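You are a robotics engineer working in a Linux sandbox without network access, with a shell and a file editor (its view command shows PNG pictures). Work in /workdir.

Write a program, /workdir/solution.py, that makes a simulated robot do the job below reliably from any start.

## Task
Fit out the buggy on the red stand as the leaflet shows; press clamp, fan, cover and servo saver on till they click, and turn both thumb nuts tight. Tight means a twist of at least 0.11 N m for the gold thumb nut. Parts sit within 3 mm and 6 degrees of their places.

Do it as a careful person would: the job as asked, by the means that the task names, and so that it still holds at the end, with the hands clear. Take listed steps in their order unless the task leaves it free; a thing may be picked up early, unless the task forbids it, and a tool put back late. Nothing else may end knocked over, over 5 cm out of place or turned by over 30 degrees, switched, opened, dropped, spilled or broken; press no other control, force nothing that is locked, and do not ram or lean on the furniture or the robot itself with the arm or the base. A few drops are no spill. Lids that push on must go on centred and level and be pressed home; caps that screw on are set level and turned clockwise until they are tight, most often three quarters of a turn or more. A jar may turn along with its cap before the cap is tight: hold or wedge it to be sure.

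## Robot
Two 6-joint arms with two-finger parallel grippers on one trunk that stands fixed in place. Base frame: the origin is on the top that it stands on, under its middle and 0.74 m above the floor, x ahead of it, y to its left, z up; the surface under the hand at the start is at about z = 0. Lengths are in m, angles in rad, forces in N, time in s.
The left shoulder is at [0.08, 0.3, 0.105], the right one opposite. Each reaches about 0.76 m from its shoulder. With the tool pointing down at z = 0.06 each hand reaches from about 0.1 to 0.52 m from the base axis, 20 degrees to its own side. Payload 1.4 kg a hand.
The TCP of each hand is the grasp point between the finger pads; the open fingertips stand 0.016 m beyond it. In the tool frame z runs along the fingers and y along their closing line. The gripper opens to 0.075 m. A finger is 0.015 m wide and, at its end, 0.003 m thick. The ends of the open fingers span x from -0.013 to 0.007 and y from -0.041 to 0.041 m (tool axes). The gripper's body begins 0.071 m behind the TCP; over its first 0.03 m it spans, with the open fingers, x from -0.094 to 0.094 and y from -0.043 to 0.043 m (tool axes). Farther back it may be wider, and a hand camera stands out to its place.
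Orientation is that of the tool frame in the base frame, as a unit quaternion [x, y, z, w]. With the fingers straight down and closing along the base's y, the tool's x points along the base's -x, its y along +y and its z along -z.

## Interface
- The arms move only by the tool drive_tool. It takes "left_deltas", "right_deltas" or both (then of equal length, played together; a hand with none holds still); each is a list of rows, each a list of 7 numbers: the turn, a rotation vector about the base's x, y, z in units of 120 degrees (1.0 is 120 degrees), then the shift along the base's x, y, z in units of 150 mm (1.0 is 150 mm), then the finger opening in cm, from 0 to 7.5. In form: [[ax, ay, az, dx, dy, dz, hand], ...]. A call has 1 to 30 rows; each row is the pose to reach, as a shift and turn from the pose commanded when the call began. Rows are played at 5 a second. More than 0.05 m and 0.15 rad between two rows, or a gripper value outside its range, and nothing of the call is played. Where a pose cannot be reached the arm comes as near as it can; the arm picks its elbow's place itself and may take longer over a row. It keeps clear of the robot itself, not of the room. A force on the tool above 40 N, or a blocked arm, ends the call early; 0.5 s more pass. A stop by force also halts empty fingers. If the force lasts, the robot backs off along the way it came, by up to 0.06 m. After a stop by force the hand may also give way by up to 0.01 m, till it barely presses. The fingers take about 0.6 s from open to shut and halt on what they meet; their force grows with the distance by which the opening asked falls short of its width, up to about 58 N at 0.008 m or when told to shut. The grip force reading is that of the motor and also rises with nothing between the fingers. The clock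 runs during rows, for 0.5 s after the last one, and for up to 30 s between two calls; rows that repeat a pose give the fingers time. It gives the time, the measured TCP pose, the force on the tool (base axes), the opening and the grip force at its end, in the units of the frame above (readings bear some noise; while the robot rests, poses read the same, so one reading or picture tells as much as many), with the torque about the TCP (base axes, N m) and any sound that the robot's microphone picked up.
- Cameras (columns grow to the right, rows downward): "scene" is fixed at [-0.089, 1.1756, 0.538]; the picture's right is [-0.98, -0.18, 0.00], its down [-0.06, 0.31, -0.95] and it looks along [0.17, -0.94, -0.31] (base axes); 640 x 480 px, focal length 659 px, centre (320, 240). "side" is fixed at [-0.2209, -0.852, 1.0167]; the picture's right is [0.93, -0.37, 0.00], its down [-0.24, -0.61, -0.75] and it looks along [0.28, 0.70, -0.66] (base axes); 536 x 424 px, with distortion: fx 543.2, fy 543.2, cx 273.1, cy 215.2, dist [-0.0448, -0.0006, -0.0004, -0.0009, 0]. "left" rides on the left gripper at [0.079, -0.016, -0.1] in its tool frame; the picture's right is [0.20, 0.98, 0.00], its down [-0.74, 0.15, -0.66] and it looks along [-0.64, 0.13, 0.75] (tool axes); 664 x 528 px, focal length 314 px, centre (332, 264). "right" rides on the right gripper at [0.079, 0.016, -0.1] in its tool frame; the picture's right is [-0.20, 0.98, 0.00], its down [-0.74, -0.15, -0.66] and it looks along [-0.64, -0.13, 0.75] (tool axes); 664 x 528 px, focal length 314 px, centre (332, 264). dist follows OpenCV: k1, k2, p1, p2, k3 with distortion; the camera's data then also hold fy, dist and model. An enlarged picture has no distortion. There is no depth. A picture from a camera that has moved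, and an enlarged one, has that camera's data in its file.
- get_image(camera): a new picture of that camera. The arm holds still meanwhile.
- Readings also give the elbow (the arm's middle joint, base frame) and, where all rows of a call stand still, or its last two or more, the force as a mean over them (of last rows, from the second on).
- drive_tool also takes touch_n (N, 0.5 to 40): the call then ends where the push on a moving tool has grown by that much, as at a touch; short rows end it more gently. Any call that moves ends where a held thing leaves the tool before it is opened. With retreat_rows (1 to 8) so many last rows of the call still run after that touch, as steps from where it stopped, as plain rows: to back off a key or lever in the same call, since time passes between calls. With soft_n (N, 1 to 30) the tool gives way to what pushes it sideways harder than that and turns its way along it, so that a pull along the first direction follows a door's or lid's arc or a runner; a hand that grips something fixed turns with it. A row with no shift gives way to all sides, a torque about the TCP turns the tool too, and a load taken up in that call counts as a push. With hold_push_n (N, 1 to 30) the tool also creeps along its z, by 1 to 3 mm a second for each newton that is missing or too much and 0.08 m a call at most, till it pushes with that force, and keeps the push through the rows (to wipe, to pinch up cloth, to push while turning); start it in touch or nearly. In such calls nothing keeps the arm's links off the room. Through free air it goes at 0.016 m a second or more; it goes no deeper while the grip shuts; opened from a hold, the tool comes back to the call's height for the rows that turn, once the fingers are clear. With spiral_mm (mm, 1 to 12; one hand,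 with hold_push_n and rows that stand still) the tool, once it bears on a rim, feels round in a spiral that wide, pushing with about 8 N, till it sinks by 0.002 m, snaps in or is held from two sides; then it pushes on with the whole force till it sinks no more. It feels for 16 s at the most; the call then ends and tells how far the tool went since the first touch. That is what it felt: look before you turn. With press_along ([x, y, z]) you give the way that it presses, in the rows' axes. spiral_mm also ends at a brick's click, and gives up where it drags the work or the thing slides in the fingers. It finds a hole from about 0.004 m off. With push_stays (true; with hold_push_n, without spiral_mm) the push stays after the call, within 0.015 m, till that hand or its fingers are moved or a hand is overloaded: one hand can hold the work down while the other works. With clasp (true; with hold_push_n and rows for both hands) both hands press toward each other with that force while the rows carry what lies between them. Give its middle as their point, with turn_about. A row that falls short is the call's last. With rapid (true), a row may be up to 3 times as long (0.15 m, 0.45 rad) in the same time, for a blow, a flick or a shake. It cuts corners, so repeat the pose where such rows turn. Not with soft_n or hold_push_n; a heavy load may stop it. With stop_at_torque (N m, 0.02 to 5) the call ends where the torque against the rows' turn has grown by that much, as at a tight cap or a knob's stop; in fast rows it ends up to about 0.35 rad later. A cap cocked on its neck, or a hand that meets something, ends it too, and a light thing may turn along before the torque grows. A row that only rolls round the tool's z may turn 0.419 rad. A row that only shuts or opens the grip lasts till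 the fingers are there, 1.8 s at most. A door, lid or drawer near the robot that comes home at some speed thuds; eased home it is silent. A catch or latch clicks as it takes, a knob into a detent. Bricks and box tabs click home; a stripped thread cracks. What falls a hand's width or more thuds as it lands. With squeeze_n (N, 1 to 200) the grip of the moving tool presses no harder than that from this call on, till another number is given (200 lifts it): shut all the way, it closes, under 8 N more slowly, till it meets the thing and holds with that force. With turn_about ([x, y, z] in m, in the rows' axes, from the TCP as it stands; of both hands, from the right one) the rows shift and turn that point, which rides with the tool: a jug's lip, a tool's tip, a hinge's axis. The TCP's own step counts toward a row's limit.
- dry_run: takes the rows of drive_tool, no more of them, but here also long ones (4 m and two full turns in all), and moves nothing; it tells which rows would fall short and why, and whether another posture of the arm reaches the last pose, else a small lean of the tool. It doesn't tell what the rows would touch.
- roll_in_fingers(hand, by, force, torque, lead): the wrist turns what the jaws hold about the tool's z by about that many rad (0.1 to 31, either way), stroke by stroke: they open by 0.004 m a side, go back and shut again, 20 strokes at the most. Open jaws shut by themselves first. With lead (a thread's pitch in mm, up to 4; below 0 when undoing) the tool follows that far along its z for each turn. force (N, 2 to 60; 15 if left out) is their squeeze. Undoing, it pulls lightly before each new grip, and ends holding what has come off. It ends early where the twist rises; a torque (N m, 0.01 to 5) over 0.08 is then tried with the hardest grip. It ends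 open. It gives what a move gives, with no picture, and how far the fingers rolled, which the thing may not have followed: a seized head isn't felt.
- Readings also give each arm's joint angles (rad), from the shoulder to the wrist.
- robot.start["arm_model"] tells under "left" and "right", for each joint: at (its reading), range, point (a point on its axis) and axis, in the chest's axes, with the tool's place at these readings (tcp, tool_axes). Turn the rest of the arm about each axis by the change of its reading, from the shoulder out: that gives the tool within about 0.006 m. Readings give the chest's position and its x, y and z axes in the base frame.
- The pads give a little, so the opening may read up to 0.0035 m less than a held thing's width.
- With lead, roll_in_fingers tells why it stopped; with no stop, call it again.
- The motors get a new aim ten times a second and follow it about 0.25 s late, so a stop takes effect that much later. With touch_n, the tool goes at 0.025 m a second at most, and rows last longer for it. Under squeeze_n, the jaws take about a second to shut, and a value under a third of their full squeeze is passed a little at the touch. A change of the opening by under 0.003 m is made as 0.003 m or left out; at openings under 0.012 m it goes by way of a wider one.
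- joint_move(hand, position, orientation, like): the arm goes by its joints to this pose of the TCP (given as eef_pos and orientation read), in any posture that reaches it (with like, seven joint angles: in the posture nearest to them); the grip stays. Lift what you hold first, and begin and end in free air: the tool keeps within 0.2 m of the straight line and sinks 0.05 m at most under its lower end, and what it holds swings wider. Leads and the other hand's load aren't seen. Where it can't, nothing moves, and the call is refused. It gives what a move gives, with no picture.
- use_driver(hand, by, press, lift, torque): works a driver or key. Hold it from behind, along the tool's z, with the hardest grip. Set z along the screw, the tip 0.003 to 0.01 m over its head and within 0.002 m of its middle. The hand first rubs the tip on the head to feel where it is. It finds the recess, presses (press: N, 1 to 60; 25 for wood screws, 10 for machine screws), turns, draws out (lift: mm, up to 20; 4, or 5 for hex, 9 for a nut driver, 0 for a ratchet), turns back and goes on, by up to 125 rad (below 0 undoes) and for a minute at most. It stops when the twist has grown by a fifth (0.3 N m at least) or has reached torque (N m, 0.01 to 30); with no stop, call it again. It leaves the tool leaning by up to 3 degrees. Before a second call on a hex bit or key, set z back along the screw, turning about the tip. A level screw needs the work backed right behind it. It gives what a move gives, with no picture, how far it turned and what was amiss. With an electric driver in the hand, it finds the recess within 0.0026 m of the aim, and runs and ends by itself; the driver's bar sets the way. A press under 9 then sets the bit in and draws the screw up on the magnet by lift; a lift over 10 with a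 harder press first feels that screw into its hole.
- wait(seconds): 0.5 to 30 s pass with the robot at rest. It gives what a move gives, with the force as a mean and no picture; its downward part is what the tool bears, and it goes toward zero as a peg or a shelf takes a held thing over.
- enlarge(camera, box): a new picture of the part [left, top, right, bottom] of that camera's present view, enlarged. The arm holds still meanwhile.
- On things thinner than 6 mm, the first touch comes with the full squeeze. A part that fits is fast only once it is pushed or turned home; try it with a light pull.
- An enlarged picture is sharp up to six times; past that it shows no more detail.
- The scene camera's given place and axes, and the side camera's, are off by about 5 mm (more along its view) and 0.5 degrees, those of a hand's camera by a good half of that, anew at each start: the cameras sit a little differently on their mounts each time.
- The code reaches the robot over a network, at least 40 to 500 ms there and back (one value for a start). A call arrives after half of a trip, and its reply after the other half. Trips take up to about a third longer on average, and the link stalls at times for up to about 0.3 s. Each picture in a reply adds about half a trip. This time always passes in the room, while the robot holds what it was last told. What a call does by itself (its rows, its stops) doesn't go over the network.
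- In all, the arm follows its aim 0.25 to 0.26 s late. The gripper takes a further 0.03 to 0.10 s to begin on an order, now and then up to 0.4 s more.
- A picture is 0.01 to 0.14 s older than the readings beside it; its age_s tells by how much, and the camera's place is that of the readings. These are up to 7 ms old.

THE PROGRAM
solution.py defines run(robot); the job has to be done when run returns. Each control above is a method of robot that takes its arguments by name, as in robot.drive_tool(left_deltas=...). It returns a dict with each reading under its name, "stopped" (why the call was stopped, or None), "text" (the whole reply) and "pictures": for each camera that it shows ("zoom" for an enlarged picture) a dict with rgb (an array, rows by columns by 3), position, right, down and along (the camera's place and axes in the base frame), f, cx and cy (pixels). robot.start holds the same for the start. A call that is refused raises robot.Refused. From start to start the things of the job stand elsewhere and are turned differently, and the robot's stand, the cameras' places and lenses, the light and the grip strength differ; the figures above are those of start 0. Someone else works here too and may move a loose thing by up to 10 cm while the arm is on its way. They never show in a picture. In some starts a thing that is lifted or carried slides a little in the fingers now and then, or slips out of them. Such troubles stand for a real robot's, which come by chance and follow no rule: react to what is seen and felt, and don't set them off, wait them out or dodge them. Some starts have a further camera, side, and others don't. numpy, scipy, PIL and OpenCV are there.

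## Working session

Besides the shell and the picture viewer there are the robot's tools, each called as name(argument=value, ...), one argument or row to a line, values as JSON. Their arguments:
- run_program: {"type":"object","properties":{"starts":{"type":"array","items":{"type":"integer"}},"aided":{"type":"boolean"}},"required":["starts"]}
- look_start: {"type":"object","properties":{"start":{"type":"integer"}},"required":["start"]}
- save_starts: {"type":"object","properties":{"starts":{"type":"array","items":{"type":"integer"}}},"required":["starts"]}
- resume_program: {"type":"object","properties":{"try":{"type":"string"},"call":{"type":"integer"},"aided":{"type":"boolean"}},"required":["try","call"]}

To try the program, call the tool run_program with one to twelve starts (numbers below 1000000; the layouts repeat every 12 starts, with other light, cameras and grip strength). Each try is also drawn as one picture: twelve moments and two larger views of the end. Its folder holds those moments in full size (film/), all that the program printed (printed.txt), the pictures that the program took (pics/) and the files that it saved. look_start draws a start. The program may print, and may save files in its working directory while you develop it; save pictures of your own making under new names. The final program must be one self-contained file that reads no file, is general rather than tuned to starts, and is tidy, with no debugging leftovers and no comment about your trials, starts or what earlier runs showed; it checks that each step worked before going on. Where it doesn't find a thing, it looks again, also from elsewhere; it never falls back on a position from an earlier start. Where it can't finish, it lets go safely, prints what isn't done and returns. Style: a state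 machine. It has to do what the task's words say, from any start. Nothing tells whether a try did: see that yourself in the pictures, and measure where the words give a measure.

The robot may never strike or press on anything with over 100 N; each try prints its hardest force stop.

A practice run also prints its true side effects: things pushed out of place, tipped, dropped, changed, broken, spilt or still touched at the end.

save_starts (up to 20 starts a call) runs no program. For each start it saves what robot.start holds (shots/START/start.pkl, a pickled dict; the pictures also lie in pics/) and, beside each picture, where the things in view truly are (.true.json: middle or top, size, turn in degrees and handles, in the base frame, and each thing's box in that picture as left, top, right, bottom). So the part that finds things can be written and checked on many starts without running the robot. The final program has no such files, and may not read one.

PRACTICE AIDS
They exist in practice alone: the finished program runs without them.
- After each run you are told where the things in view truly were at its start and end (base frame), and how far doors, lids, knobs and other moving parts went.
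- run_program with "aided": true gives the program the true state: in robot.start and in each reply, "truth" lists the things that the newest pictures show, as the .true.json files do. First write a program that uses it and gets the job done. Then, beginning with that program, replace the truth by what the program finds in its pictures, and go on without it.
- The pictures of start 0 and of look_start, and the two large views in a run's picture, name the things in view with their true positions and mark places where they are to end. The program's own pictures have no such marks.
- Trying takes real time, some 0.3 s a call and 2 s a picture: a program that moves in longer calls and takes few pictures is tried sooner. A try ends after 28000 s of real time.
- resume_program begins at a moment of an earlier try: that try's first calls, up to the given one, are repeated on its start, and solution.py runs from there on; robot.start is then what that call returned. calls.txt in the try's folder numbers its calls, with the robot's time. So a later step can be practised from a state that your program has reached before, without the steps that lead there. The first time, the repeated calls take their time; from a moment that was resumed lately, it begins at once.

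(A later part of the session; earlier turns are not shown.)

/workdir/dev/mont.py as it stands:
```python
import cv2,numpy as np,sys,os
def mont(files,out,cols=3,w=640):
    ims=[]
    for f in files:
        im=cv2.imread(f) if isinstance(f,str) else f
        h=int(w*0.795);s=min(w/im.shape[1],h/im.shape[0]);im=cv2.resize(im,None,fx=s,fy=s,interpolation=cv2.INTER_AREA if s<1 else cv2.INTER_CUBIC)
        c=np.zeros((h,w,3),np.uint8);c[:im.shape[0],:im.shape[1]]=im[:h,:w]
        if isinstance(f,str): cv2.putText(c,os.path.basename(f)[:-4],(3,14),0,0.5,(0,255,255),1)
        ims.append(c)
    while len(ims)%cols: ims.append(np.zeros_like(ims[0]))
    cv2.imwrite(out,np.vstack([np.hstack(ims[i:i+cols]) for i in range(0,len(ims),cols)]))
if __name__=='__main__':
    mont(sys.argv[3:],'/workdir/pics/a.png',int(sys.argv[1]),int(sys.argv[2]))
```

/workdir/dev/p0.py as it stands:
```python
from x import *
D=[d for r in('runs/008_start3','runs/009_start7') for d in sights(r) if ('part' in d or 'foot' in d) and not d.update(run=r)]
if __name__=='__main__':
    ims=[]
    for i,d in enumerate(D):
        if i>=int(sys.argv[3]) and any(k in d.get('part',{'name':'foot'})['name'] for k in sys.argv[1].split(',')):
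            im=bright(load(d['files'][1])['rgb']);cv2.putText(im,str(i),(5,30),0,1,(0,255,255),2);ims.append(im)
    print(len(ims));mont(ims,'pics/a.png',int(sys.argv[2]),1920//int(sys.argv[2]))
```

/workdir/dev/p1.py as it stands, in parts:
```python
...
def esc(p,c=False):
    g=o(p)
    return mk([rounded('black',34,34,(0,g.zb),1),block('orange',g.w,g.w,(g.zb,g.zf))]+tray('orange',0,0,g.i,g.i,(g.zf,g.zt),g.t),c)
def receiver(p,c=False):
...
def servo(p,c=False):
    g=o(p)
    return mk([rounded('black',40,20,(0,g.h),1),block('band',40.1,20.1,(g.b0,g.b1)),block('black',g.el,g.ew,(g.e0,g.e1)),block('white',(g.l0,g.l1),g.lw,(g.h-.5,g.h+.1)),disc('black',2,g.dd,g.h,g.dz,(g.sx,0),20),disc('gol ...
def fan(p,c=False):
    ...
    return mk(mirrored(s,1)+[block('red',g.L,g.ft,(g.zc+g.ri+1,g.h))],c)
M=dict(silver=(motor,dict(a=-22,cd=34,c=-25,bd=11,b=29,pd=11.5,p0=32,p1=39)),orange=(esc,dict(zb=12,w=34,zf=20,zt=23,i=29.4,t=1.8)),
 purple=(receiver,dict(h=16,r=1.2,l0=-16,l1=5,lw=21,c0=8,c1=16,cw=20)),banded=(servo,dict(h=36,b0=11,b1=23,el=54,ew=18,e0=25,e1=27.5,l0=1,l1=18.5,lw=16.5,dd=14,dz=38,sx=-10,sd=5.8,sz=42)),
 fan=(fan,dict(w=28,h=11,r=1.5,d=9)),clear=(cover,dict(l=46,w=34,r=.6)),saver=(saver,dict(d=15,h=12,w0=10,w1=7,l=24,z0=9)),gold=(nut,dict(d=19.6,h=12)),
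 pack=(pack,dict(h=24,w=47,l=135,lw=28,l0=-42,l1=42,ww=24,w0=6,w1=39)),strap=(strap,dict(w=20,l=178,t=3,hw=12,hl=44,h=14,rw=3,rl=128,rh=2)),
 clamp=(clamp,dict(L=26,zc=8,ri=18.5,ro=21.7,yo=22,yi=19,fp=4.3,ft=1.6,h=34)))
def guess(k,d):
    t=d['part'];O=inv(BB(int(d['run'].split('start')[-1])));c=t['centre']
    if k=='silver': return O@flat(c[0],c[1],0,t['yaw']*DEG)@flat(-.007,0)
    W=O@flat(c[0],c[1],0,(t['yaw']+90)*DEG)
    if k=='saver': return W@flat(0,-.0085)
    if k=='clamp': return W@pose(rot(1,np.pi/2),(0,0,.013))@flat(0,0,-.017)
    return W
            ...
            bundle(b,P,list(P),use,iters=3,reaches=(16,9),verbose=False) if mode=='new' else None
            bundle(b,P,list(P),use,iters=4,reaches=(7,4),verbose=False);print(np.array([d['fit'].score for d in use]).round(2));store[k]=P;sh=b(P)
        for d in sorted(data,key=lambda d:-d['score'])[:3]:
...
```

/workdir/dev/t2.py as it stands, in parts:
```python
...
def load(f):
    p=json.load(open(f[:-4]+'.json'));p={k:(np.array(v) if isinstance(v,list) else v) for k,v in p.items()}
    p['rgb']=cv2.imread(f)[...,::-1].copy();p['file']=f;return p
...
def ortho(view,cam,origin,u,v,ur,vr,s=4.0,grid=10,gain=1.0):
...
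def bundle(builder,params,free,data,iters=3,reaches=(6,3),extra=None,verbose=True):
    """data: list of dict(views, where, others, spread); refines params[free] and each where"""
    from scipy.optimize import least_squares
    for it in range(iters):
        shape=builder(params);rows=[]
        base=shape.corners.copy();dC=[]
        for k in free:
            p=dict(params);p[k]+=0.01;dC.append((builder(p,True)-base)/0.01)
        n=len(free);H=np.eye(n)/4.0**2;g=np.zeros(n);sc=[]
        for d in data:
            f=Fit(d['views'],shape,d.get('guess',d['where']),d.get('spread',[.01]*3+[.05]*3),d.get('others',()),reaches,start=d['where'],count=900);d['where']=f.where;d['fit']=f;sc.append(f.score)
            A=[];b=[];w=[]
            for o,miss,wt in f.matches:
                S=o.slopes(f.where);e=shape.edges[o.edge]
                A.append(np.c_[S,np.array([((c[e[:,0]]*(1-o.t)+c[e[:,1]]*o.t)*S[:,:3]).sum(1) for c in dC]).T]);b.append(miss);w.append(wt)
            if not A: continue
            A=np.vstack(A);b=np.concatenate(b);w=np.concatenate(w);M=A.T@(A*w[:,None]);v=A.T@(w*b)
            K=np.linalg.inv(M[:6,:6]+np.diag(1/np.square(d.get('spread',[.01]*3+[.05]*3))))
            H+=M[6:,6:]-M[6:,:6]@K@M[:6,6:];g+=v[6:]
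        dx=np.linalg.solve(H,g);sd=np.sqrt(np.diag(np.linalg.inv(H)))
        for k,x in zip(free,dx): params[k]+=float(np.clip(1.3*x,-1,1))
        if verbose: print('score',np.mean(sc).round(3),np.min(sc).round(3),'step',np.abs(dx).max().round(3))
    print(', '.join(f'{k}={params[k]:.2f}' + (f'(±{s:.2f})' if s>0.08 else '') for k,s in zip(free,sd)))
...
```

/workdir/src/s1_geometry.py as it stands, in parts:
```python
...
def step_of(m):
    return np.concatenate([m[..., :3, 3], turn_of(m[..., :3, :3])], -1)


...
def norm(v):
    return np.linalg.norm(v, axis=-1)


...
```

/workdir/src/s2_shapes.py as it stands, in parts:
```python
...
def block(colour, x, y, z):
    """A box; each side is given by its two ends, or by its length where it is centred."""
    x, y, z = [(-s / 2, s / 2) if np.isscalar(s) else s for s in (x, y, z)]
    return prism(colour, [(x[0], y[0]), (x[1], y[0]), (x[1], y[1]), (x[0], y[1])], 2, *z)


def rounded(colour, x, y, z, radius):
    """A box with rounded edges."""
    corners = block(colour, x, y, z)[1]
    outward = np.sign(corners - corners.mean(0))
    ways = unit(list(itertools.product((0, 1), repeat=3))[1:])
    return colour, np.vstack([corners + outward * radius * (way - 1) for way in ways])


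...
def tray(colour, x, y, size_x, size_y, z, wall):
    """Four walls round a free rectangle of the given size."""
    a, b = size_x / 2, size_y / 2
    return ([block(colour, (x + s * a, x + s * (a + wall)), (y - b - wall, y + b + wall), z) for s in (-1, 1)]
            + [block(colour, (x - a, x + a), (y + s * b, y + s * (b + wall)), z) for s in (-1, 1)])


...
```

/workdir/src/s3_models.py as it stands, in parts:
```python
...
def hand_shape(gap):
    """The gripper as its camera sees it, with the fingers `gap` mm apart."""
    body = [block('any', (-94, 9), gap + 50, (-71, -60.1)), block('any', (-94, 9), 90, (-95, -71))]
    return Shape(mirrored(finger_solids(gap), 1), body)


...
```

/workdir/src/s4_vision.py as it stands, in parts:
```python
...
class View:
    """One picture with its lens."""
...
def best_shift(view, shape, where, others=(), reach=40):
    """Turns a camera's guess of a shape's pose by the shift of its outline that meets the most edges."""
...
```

View /workdir/pics/a.png

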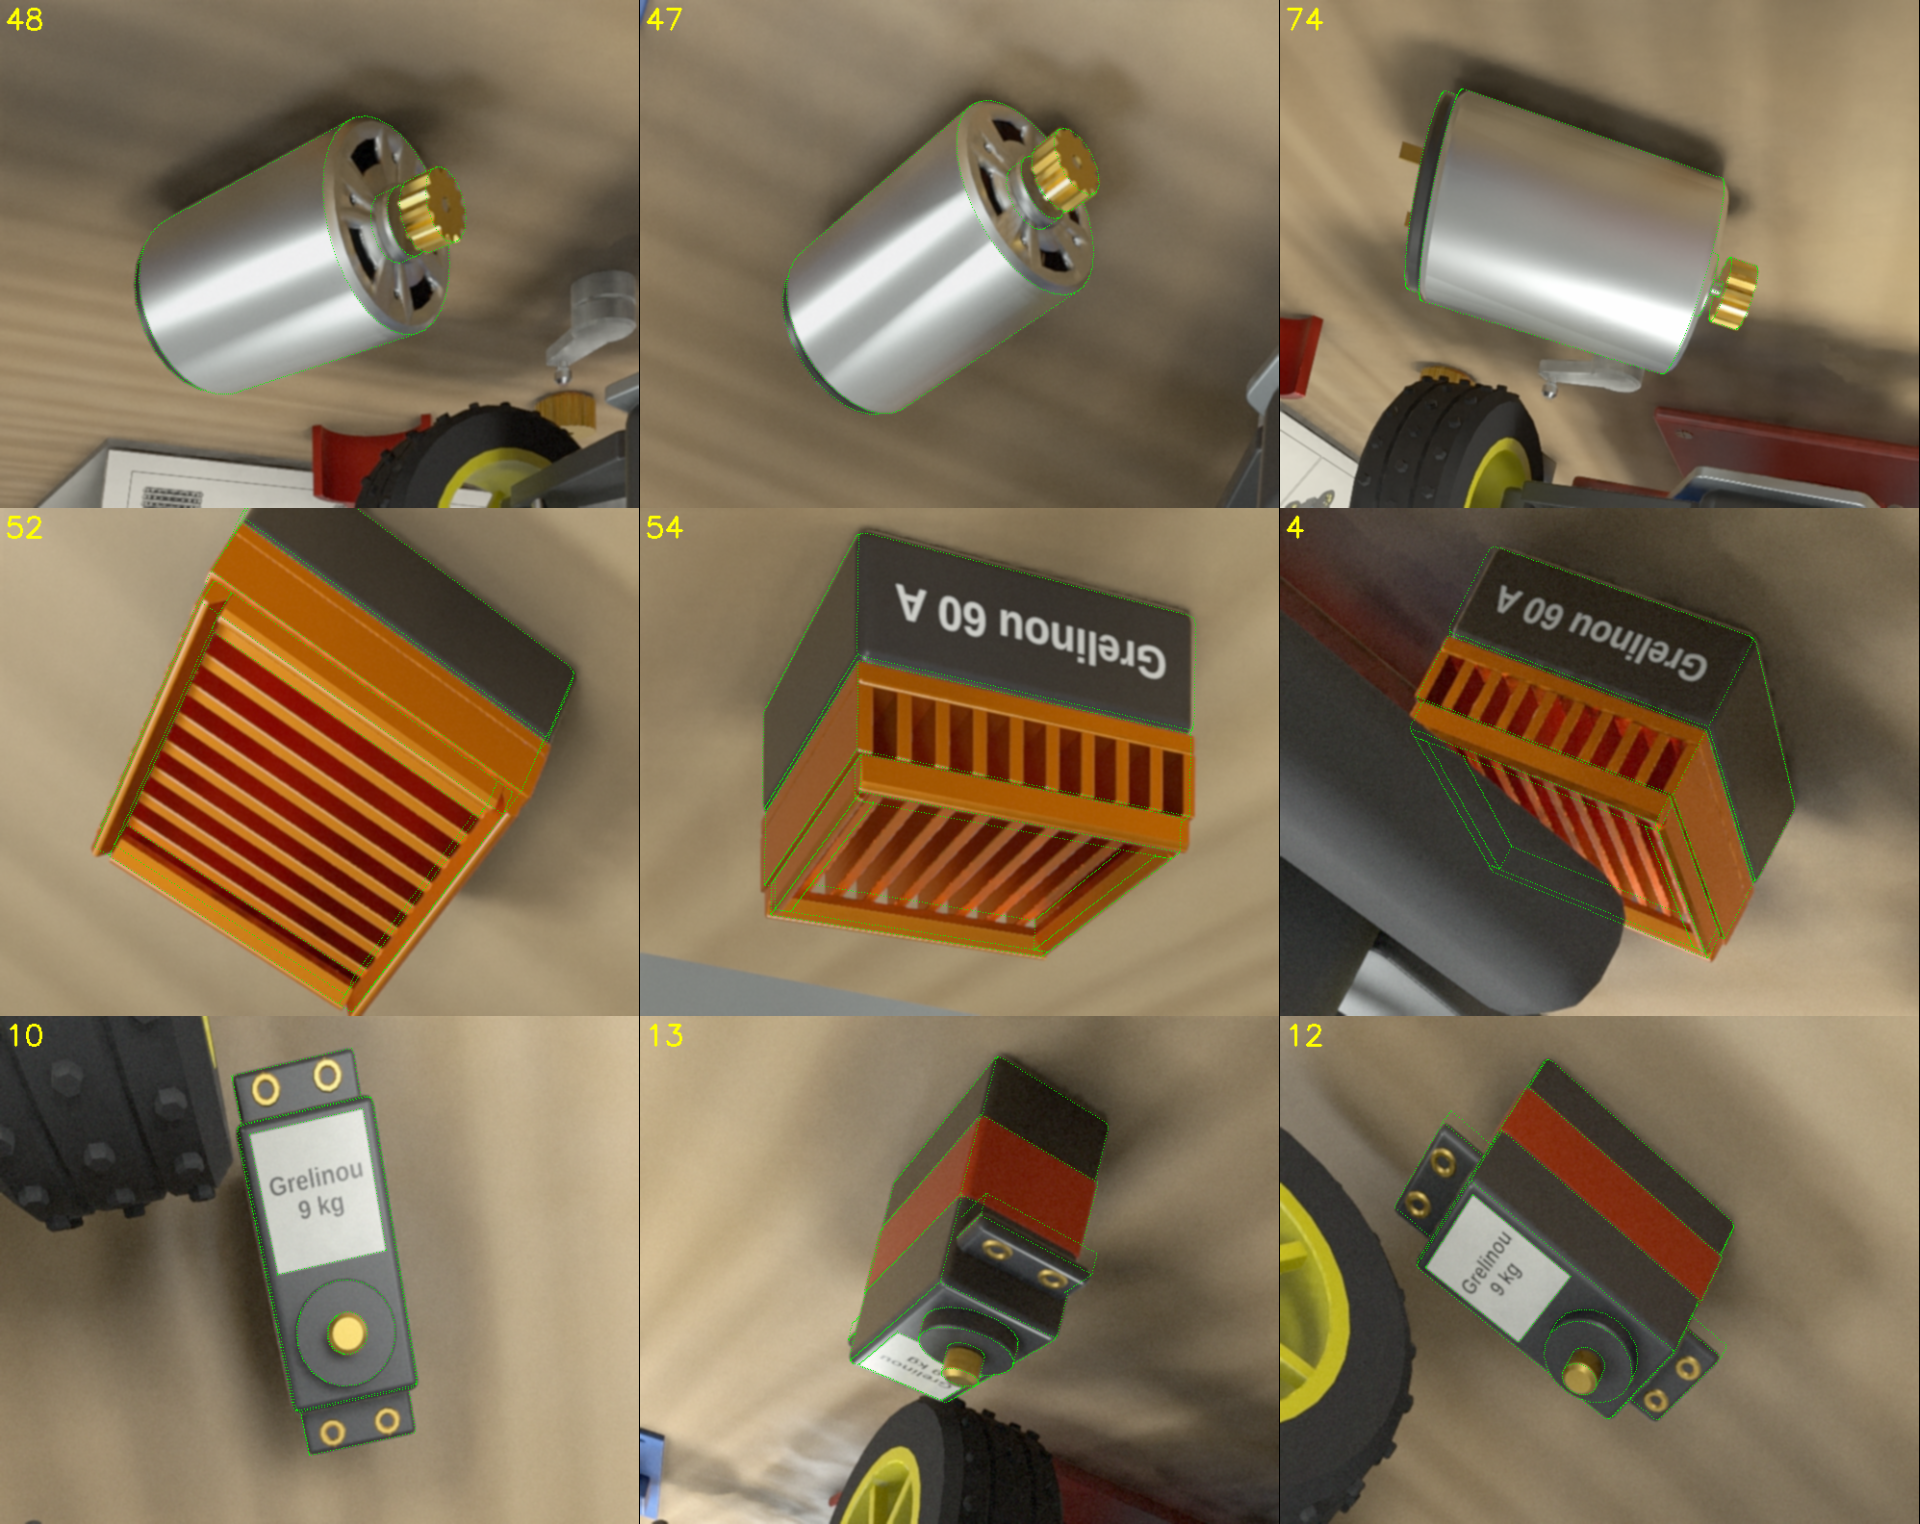

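```bash
cd /workdir; python dev/p1.py fan,clear,saver,gold new; cp pics/a.png pics/b.png; python dev/p1.py pack,strap,clamp new; python - <<'EOF'
import cv2,numpy as np
a=cv2.imread('/workdir/pics/b.png');b=cv2.imread('/workdir/pics/a.png')
t=[a[508*i:508*i+508,640*j:640*j+640] for i in range(4) for j in (0,1)]+[b[508*i:508*i+508,640*j:640*j+640] for i in range(3) for j in (0,1,2)][1:]
import sys;sys.path.insert(0,'/workdir/dev');from mont import mont;mont(t,'/workdir/pics/a.png',4,500)
EOF
```

```text
fan [0.89 0.84 0.79 0.76]
w=28.10, h=11.62, r=0.50, d=9.78
w=27.89, h=11.42, r=1.31, d=9.26
[0.92 0.83 0.74 0.75]
clear [0.93 0.88 0.84 0.66]
l=45.00(±0.12), w=33.00(±0.09), r=1.60(±0.10)
l=45.27(±0.12), w=33.33(±0.10), r=1.27
[0.93 0.89 0.88 0.68]
saver [0.77 0.54 0.58 0.45 0.52]
d=14.00, h=11.00, w0=9.00, w1=6.00, l=23.00(±0.11), z0=8.00
d=15.36, h=11.26, w0=10.26, w1=6.73, l=24.03(±0.12), z0=8.10
[0.92 0.6  0.54 0.43 0.51]
gold [0.68 0.59 0.63 0.59 0.48 0.61]
d=20.60, h=11.00
d=20.60, h=10.13
[0.59 0.71 0.58 0.48 0.68 0.54]
pack [0.44 0.47 0.49 0.62 0.43 0.26 0.39 0.39 0.29 0.4  0.38 0.44 0.45 0.42]
h=25.68(±0.10), w=48.00(±0.14), l=134.00(±0.53), lw=31.00, l0=-45.00(±0.28), l1=41.00(±0.25), ww=25.00, w0=3.00(±0.24), w1=38.00(±0.25)
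h=25.44(±0.10), w=48.00(±0.14), l=131.59(±0.34), lw=31.00, l0=-47.00(±0.15), l1=37.00(±0.13), ww=24.87, w0=-1.00(±0.10), w1=34.14(±0.12)
[0.64 0.46 0.45 0.54 0.53 0.72 0.64 0.78 0.56 0.71 0.63 0.61]
strap [1.   0.89 0.82 0.89 1.   0.78 0.76 0.94 0.87 0.96 0.94 0.98 0.95 0.9  0.86]
w=19.00, l=177.00(±0.46), t=1.48, hw=11.00, hl=43.00(±0.15), h=13.00, rw=3.00(±4.00), rl=128.00(±4.00), rh=2.00(±4.00)
w=19.23, l=177.97(±0.46), t=1.76, hw=10.88, hl=42.83(±0.15), h=12.09, rw=3.00(±4.00), rl=128.00(±4.00), rh=2.00(±4.00)
[1.   0.96 0.97 0.96 1.   0.95 0.97 0.94 0.91 0.97 0.95 0.98 0.96 0.94 0.96]
clamp [0.14 0.15 0.25 0.1  0.19 0.07 0.25]
L=26.00(±4.00), zc=8.00(±4.00), ri=18.50(±4.00), ro=21.70(±4.00), yo=22.00(±4.00), yi=19.00(±4.00), fp=4.30(±4.00), ft=1.60(±4.00), h=34.00(±4.00)
L=26.00(±4.00), zc=8.00(±4.00), ri=18.50(±4.00), ro=21.70(±4.00), yo=22.00(±4.00), yi=19.00(±4.00), fp=4.30(±4.00), ft=1.60(±4.00), h=34.00(±4.00)
[]
```

View /workdir/pics/a.png

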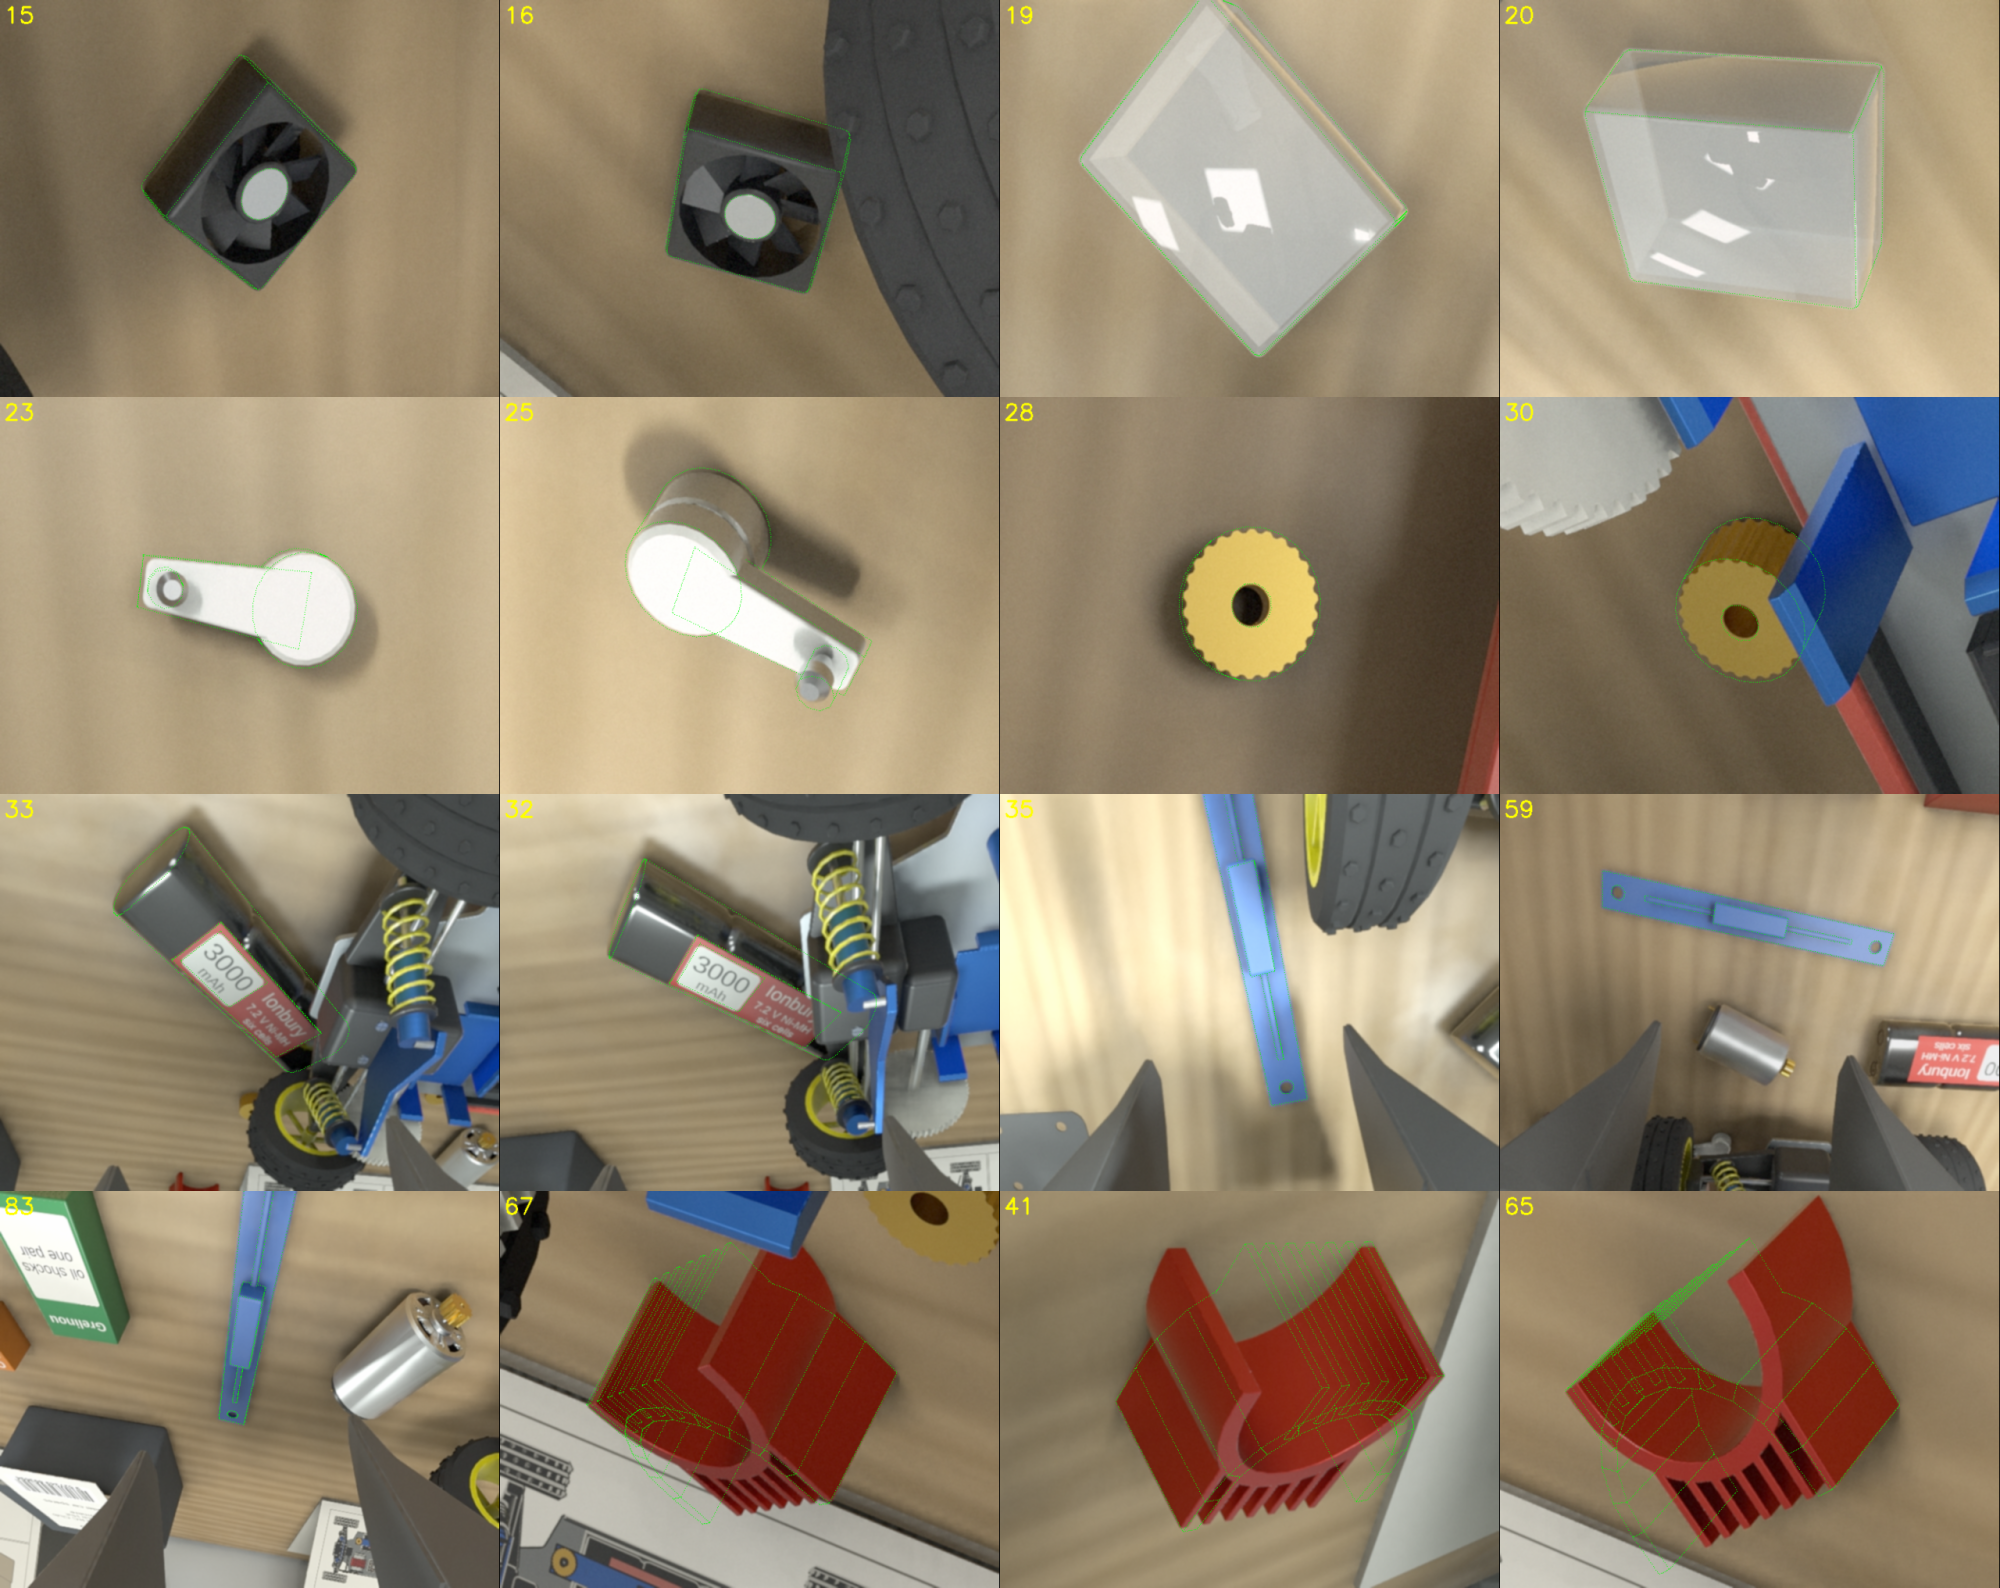

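```bash
cd /workdir; python - <<'EOF'
s=open('dev/t2.py').read()
s=s.replace("w=np.concatenate(w);M=","w=np.concatenate(w)*.3;M=")
s=s.replace("""            K=np.linalg.inv(M[:6,:6]+np.diag(1/np.square(d.get('spread',[.01]*3+[.05]*3))))
            H+=M[6:,6:]-M[6:,:6]@K@M[:6,6:];g+=v[6:]""","""            Pr=np.diag(1/np.square(d.get('spread',[.01]*3+[.05]*3)));K=np.linalg.inv(M[:6,:6]+Pr);v[:6]-=Pr@step_of(inv(d.get('guess',f.where))@f.where)
            H+=M[6:,6:]-M[6:,:6]@K@M[:6,6:];g+=v[6:]-M[6:,:6]@K@v[:6]""").replace("np.clip(1.3*x,-1,1)","np.clip(x,-1.5,1.5)")
open('dev/t2.py','w').write(s)
s=open('dev/p1.py').read()
s=s.replace("rot(1,np.pi/2)","rot(1,-np.pi/2)")
s=s.replace("rounded('black',34,34,(0,g.zb),1),block('orange',g.w,g.w,(g.zb,g.zf))]+tray('orange',0,0,g.i,g.i,(g.zf,g.zt),g.t),c)","rounded('black',34,34,(0,g.zb),.6),block('orange',34,34,(g.zb,g.zf))]+tray('orange',0,0,g.i,g.i,(g.zf,g.zt),g.t),c)").replace("zb=12,w=34,","zb=12,")
s=s.replace("rounded('black',40,20,(0,g.h),1),block('band',40.1,20.1,(g.b0,g.b1))","rounded('black',g.L,g.W,(0,g.h),g.r),block('band',g.L+.1,g.W+.1,(g.b0,g.b1))").replace("dict(h=36,b0=11,b1=23,el=54,ew=18,e0=25,e1=27.5,l0=1,l1=18.5,lw=16.5,dd=14,","dict(L=40,W=20,r=1,h=35,b0=9.7,b1=21.7,el=54,ew=18,e0=25.5,e1=28,l0=0,l1=18.3,lw=16.5,dd=15,")
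s=s.replace("lw=28,l0=-42,l1=42,ww=24,w0=6,w1=39","lw=31,l0=-42,l1=42,ww=24,w0=4,w1=39").replace("t=3,hw=12,hl=44,h=14","t=2.5,hw=11,hl=44,h=14")
s=s.replace("print(np.array([d['fit'].score for d in use]).round(2))","print(np.array([d['fit'].score for d in use]).round(2),'depth',np.array([1000*(norm(d['where'][:3,3])-norm(d['guess'][:3,3])) for d in use]).round(1))")
open('dev/p1.py','w').write(s)
EOF
python dev/p1.py silver,orange,purple,banded,fan,clear,saver,gold,pack,strap,clamp new | awk 'NR%4!=2'; python dev/p1.py orange,pack,clamp,gold show
```

```text
silver [0.57 0.48 0.53 0.45 0.56 0.56 0.63 0.6  0.38 0.47 0.52 0.56 0.64 0.64]
a=-23.42(±0.08), cd=33.59(±0.09), c=-26.32(±0.09), bd=11.19(±0.10), b=28.47, pd=11.74, p0=31.23, p1=37.06
[0.6  0.58 0.52 0.4  0.48 0.64 0.66 0.67 0.51 0.58 0.56 0.64 0.63 0.66] depth [ 0.9  1.2  0.1 -0.1 -0.3  1.   0.3 -1.4  0.8  3.5  1.2  2.7  1.7  0.7]
orange [0.74 0.67 0.74 0.72 0.74 0.71 0.79]
zb=11.76, zf=19.65, zt=22.93, i=29.10, t=1.88
[0.75 0.64 0.77 0.61 0.69 0.71 0.75] depth [ 1.3  4.3  3.   3.4 -0.1  0.3  2.8]
purple [0.61 0.71 0.69 0.78 0.7 ]
h=15.97, r=0.89, l0=-16.14, l1=5.10, lw=20.25, c0=7.59, c1=15.48, cw=18.95
[0.98 0.9  0.92 0.93 0.88] depth [1.6 1.  1.7 0.6 0.6]
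banded [0.94 0.77 0.81 0.8  0.66]
L=39.64(±0.17), W=19.56(±0.10), r=1.08, h=33.98(±0.16), b0=9.39, b1=21.07(±0.12), el=53.66(±0.24), ew=17.57(±0.11), e0=26.41(±0.14), e1=28.00(±0.14), l0=-0.11, l1=18.11(±0.09), lw=16.28(±0.09), dd=13.32(±0.19), dz=37.49(±0.18), sx=-10.09, sd=5.67, sz=40.78(±0.19)
[0.98 0.88 0.97 0.91 0.83] depth [-0.6 -0.7 -0.2  0.3  1.2]
fan [0.89 0.84 0.79 0.76]
w=27.91(±0.09), h=11.36, r=1.22(±0.09), d=9.29
[0.92 0.83 0.75 0.76] depth [1.8 3.9 0.3 1.3]
clear [0.93 0.88 0.84 0.66]
l=45.15(±0.17), w=33.28(±0.15), r=1.26(±0.11)
[0.9  0.89 0.9  0.72] depth [-1.  -0.9 -1.3 -0.4]
saver [0.77 0.54 0.58 0.45 0.52]
d=15.11, h=10.96, w0=10.25(±0.11), w1=6.41, l=23.89(±0.12), z0=7.85(±0.08)
[0.94 0.73 0.75 0.64 0.62] depth [-0.3  0.8 -0.2 -1.2  0.8]
gold [0.68 0.59 0.63 0.59 0.48 0.61]
d=19.91, h=10.26
[0.63 0.73 0.73 0.5  0.68 0.87] depth [ 0.6 -0.   0.1 -0.3  0.2 -0.1]
pack [0.67 0.54 0.62 0.59 0.58 0.46 0.74 0.64 0.67 0.76 0.47 0.73 0.61 0.5 ]
h=24.99(±0.15), w=46.91(±0.15), l=131.19(±0.33), lw=31.67(±0.08), l0=-47.39(±0.15), l1=36.61(±0.13), ww=25.12, w0=-1.44(±0.10), w1=34.02(±0.12)
[0.76 0.55 0.58 0.66 0.7  0.51 0.79 0.68 0.77 0.83 0.65 0.78 0.65 0.69] depth [-1.1  0.8  1.   3.3 -2.2  1.1 -2.6 -0.7  0.3 -1.9  1.2  0.4  1.9 -3.3]
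strap [1.   0.95 0.95 0.94 1.   0.91 0.93 0.93 0.91 0.96 0.94 0.97 0.94 0.96 0.96]
w=19.96, l=178.23(±0.49), t=1.81, hw=11.48(±0.11), hl=43.28(±0.22), h=12.48, rw=3.00(±4.00), rl=128.00(±4.00), rh=2.00(±4.00)
[1.   0.96 0.97 0.95 1.   0.96 0.97 0.94 0.92 0.96 0.95 0.97 0.96 0.96 0.97] depth [-0.   1.5  1.4  0.6 -1.8  1.1 -0.4 -1.2 -1.9 -0.5  0.1 -0.4  0.1  0.6 -0. ]
clamp [0.37 0.37 0.36 0.26 0.37 0.39 0.49]
L=25.47(±0.11), zc=7.99(±0.13), ri=18.38(±0.08), ro=22.00(±0.09), yo=22.53(±0.11), yi=19.16(±0.09), fp=4.47, ft=1.67(±0.12), h=34.44(±0.14)
[0.43 0.34 0.51 0.44 0.36 0.54] depth [-2.5 -0.   1.2  3.3 -1.6 -0.3]
orange [0.78 0.57 0.81 0.72 0.73 0.73 0.73]
pack [0.79 0.57 0.66 0.71 0.74 0.56 0.8  0.71 0.79 0.86 0.67 0.79 0.68 0.72]
clamp [0.44 0.36 0.53 0.24 0.47 0.4  0.57]
gold [0.7  0.84 0.85 0.61 0.78 0.93]
```

View /workdir/pics/a.png

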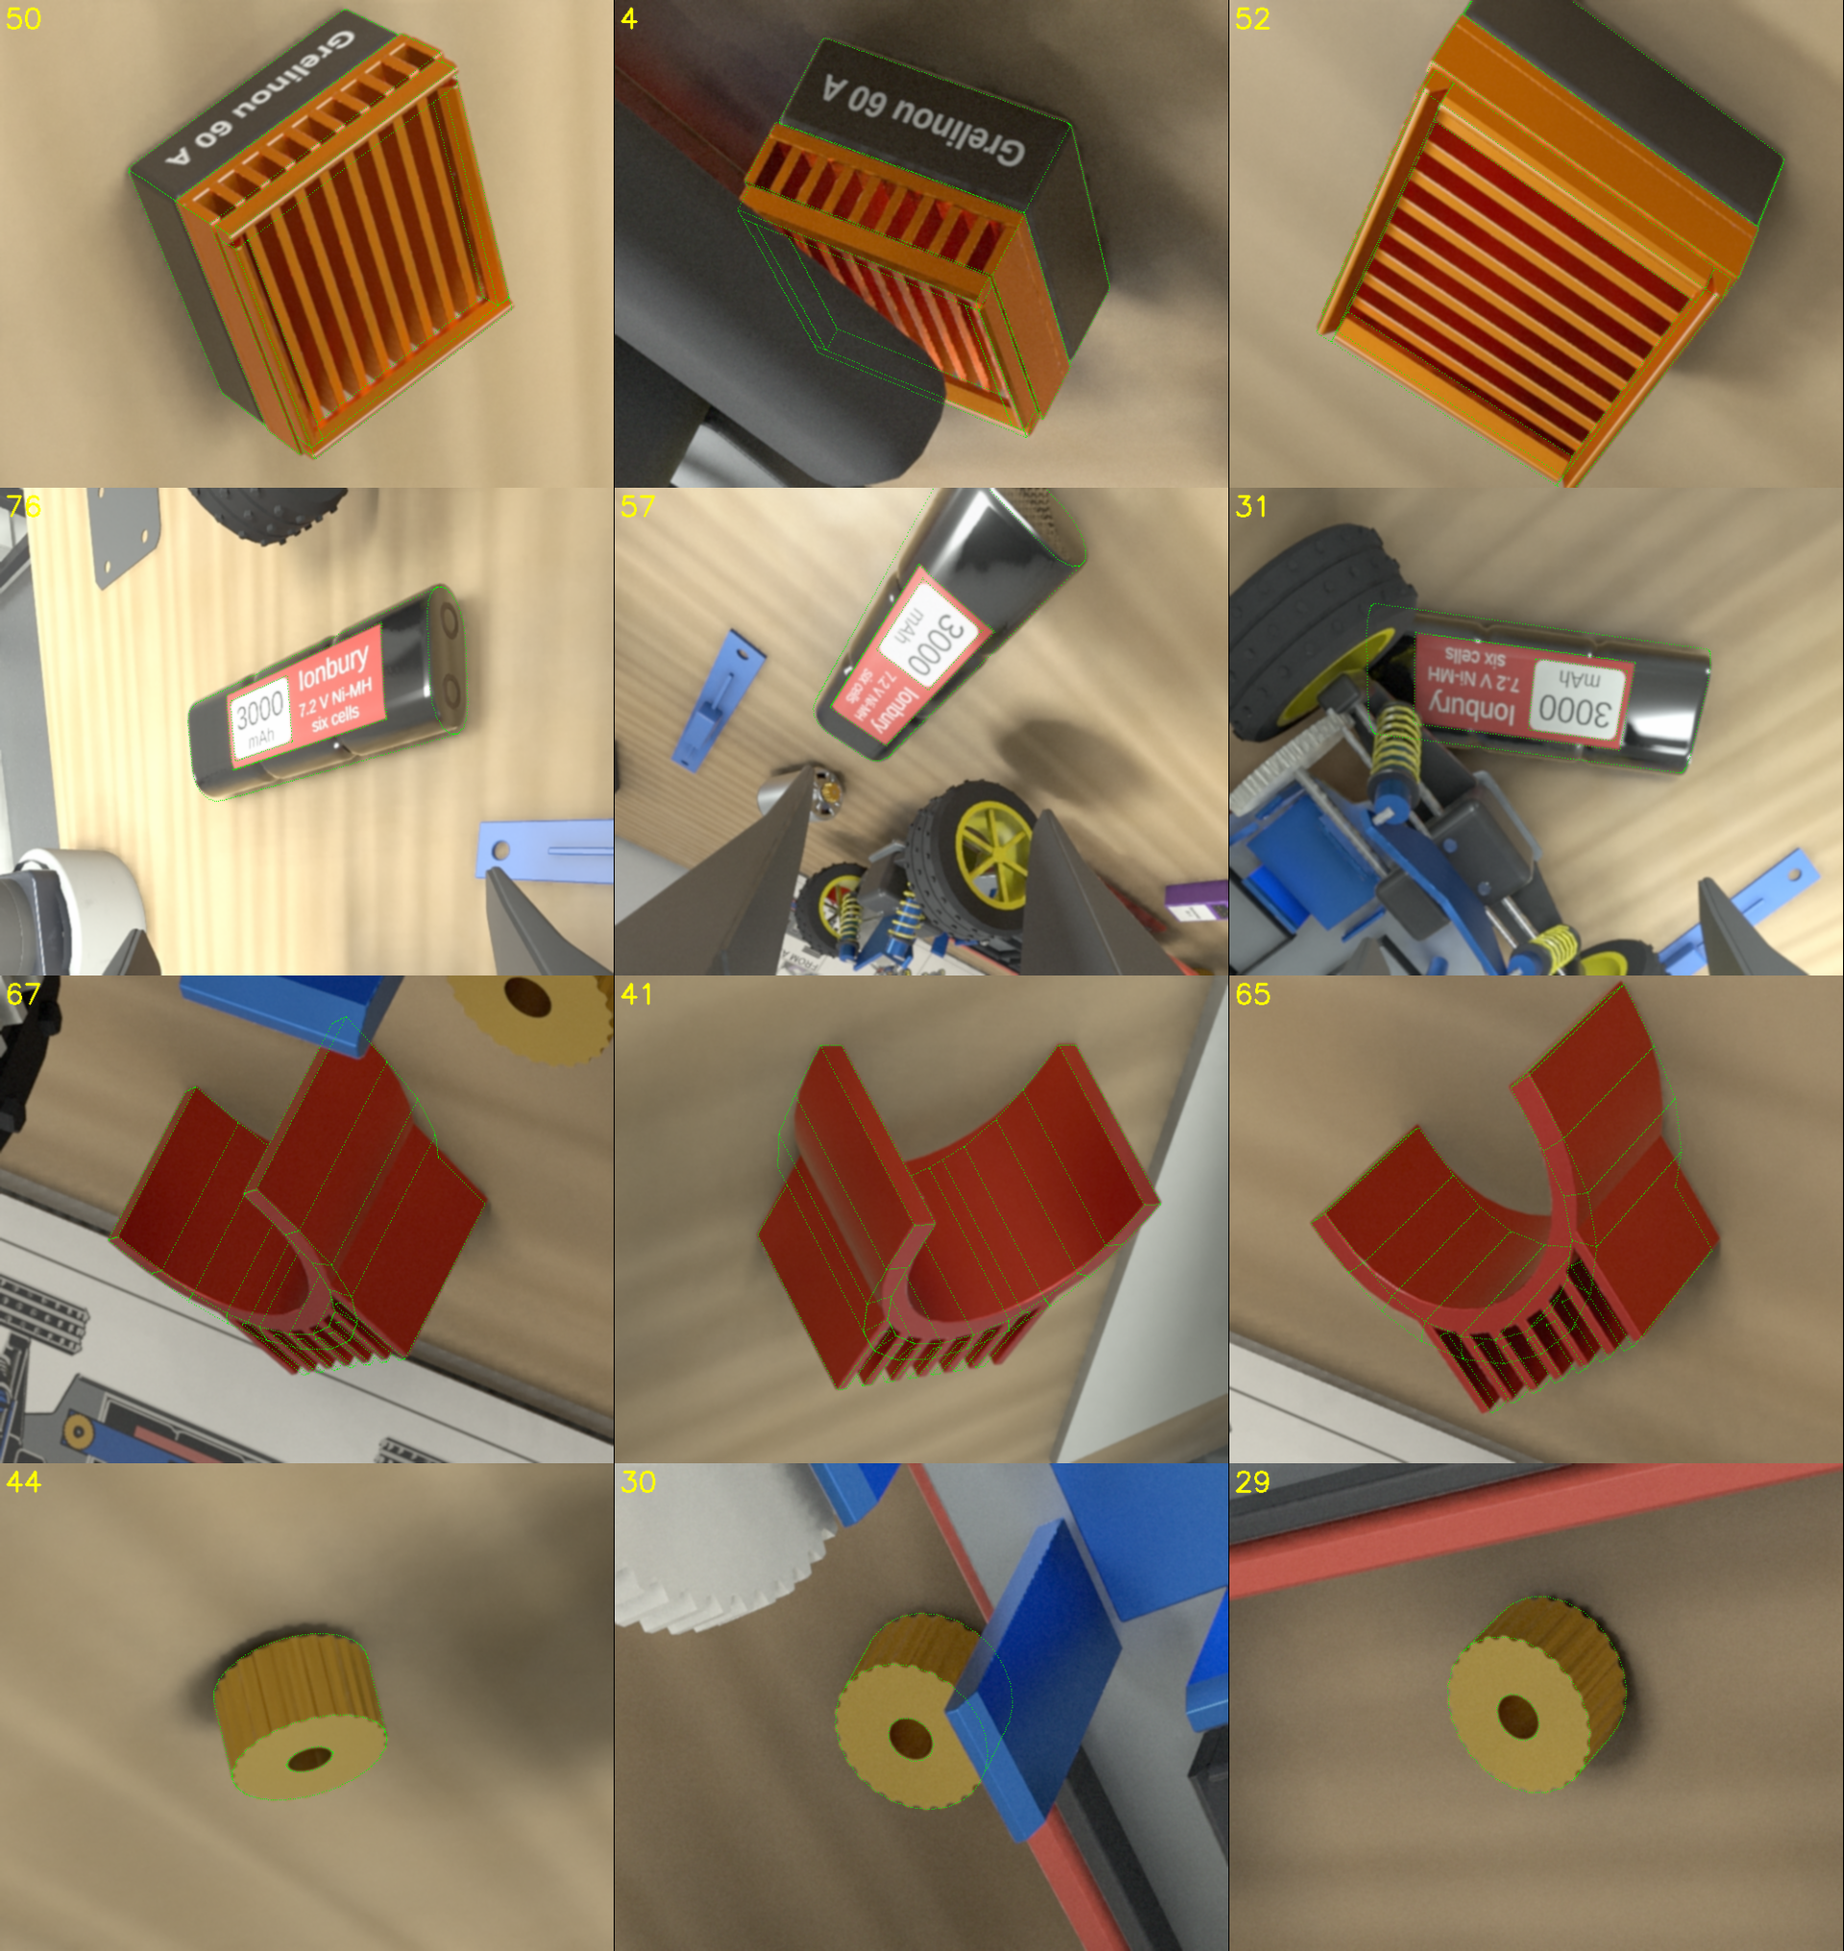

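```bash
cd /workdir; python dev/p1.py clamp new "P.update(zc=3.5,ri=18.5,ro=21.7,yo=22,yi=19,L=26)" | awk 'NR%4!=2'; cat > dev/p2.py <<'EOF'
from p1 import *
st=pickle.load(open('dev/c7.pkl','rb'));ims=[]
for k,i in [('clamp',39),('clamp',64),('pack',55),('pack',75),('strap',59),('orange',49)]:
    d=D[i];sh=M[k][0](st[k]);V=View(load(d['files'][1]));g=inv(d['camera'])@guess(k,d)
    w=best_shift(V,sh,g,reach=V.f*.03)[0];f=Fit([V],sh,g,[.002]*3+[.01,.01,.02],(),(V.f*.012,10,5,4),start=w);c=inv(f.where)
    if k=='clamp': ims.append(ortho(V,c,(13*np.sign(c[0,3]),0,0),Y,Z,(-28,28),(-5,39),11,5))
    if k=='pack': ims.append(ortho(V,c,(0,0,25),Y,X,(-80,80),(-40,40),4,10))
    if k=='strap': ims.append(ortho(V,c,(0,0,2),Y,X,(30,100),(-20,20),9,5))
    if k=='orange': ims.append(ortho(V,c,(0,0,19.7),X,Y,(-24,24),(-20,20),12,5))
for i in (68,88,89):
    d=D[i];V=[View(load(f)) for f in d['files']];f=Fit(V,BUGGY,inv(d['camera']),[.003]*3+[.02]*3,[(hand_shape(75),inv(d['mount']))],(12,6,3));print(f.score)
    ims.append(ortho(V[0],inv(f.where),(0,0,5),Y,X,(-150,150),(-120,120),2.1,20,1.5))
mont(ims,'pics/a.png',3,640)
EOF
python dev/p2.py
```

```text
clamp [0.46 0.52 0.54 0.36 0.51 0.46 0.58]
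L=25.56(±0.09), zc=2.90, ri=18.38, ro=21.93, yo=21.79, yi=18.37, fp=4.45, ft=1.41, h=33.61(±0.12)
[0.55 0.56 0.62 0.4  0.59 0.57 0.62] depth [ 1.4  0.3  1.1 -1.2  0.4 -0.7 -1.3]
0.652200217700835
0.6434787511449671
0.5705651609795128
```

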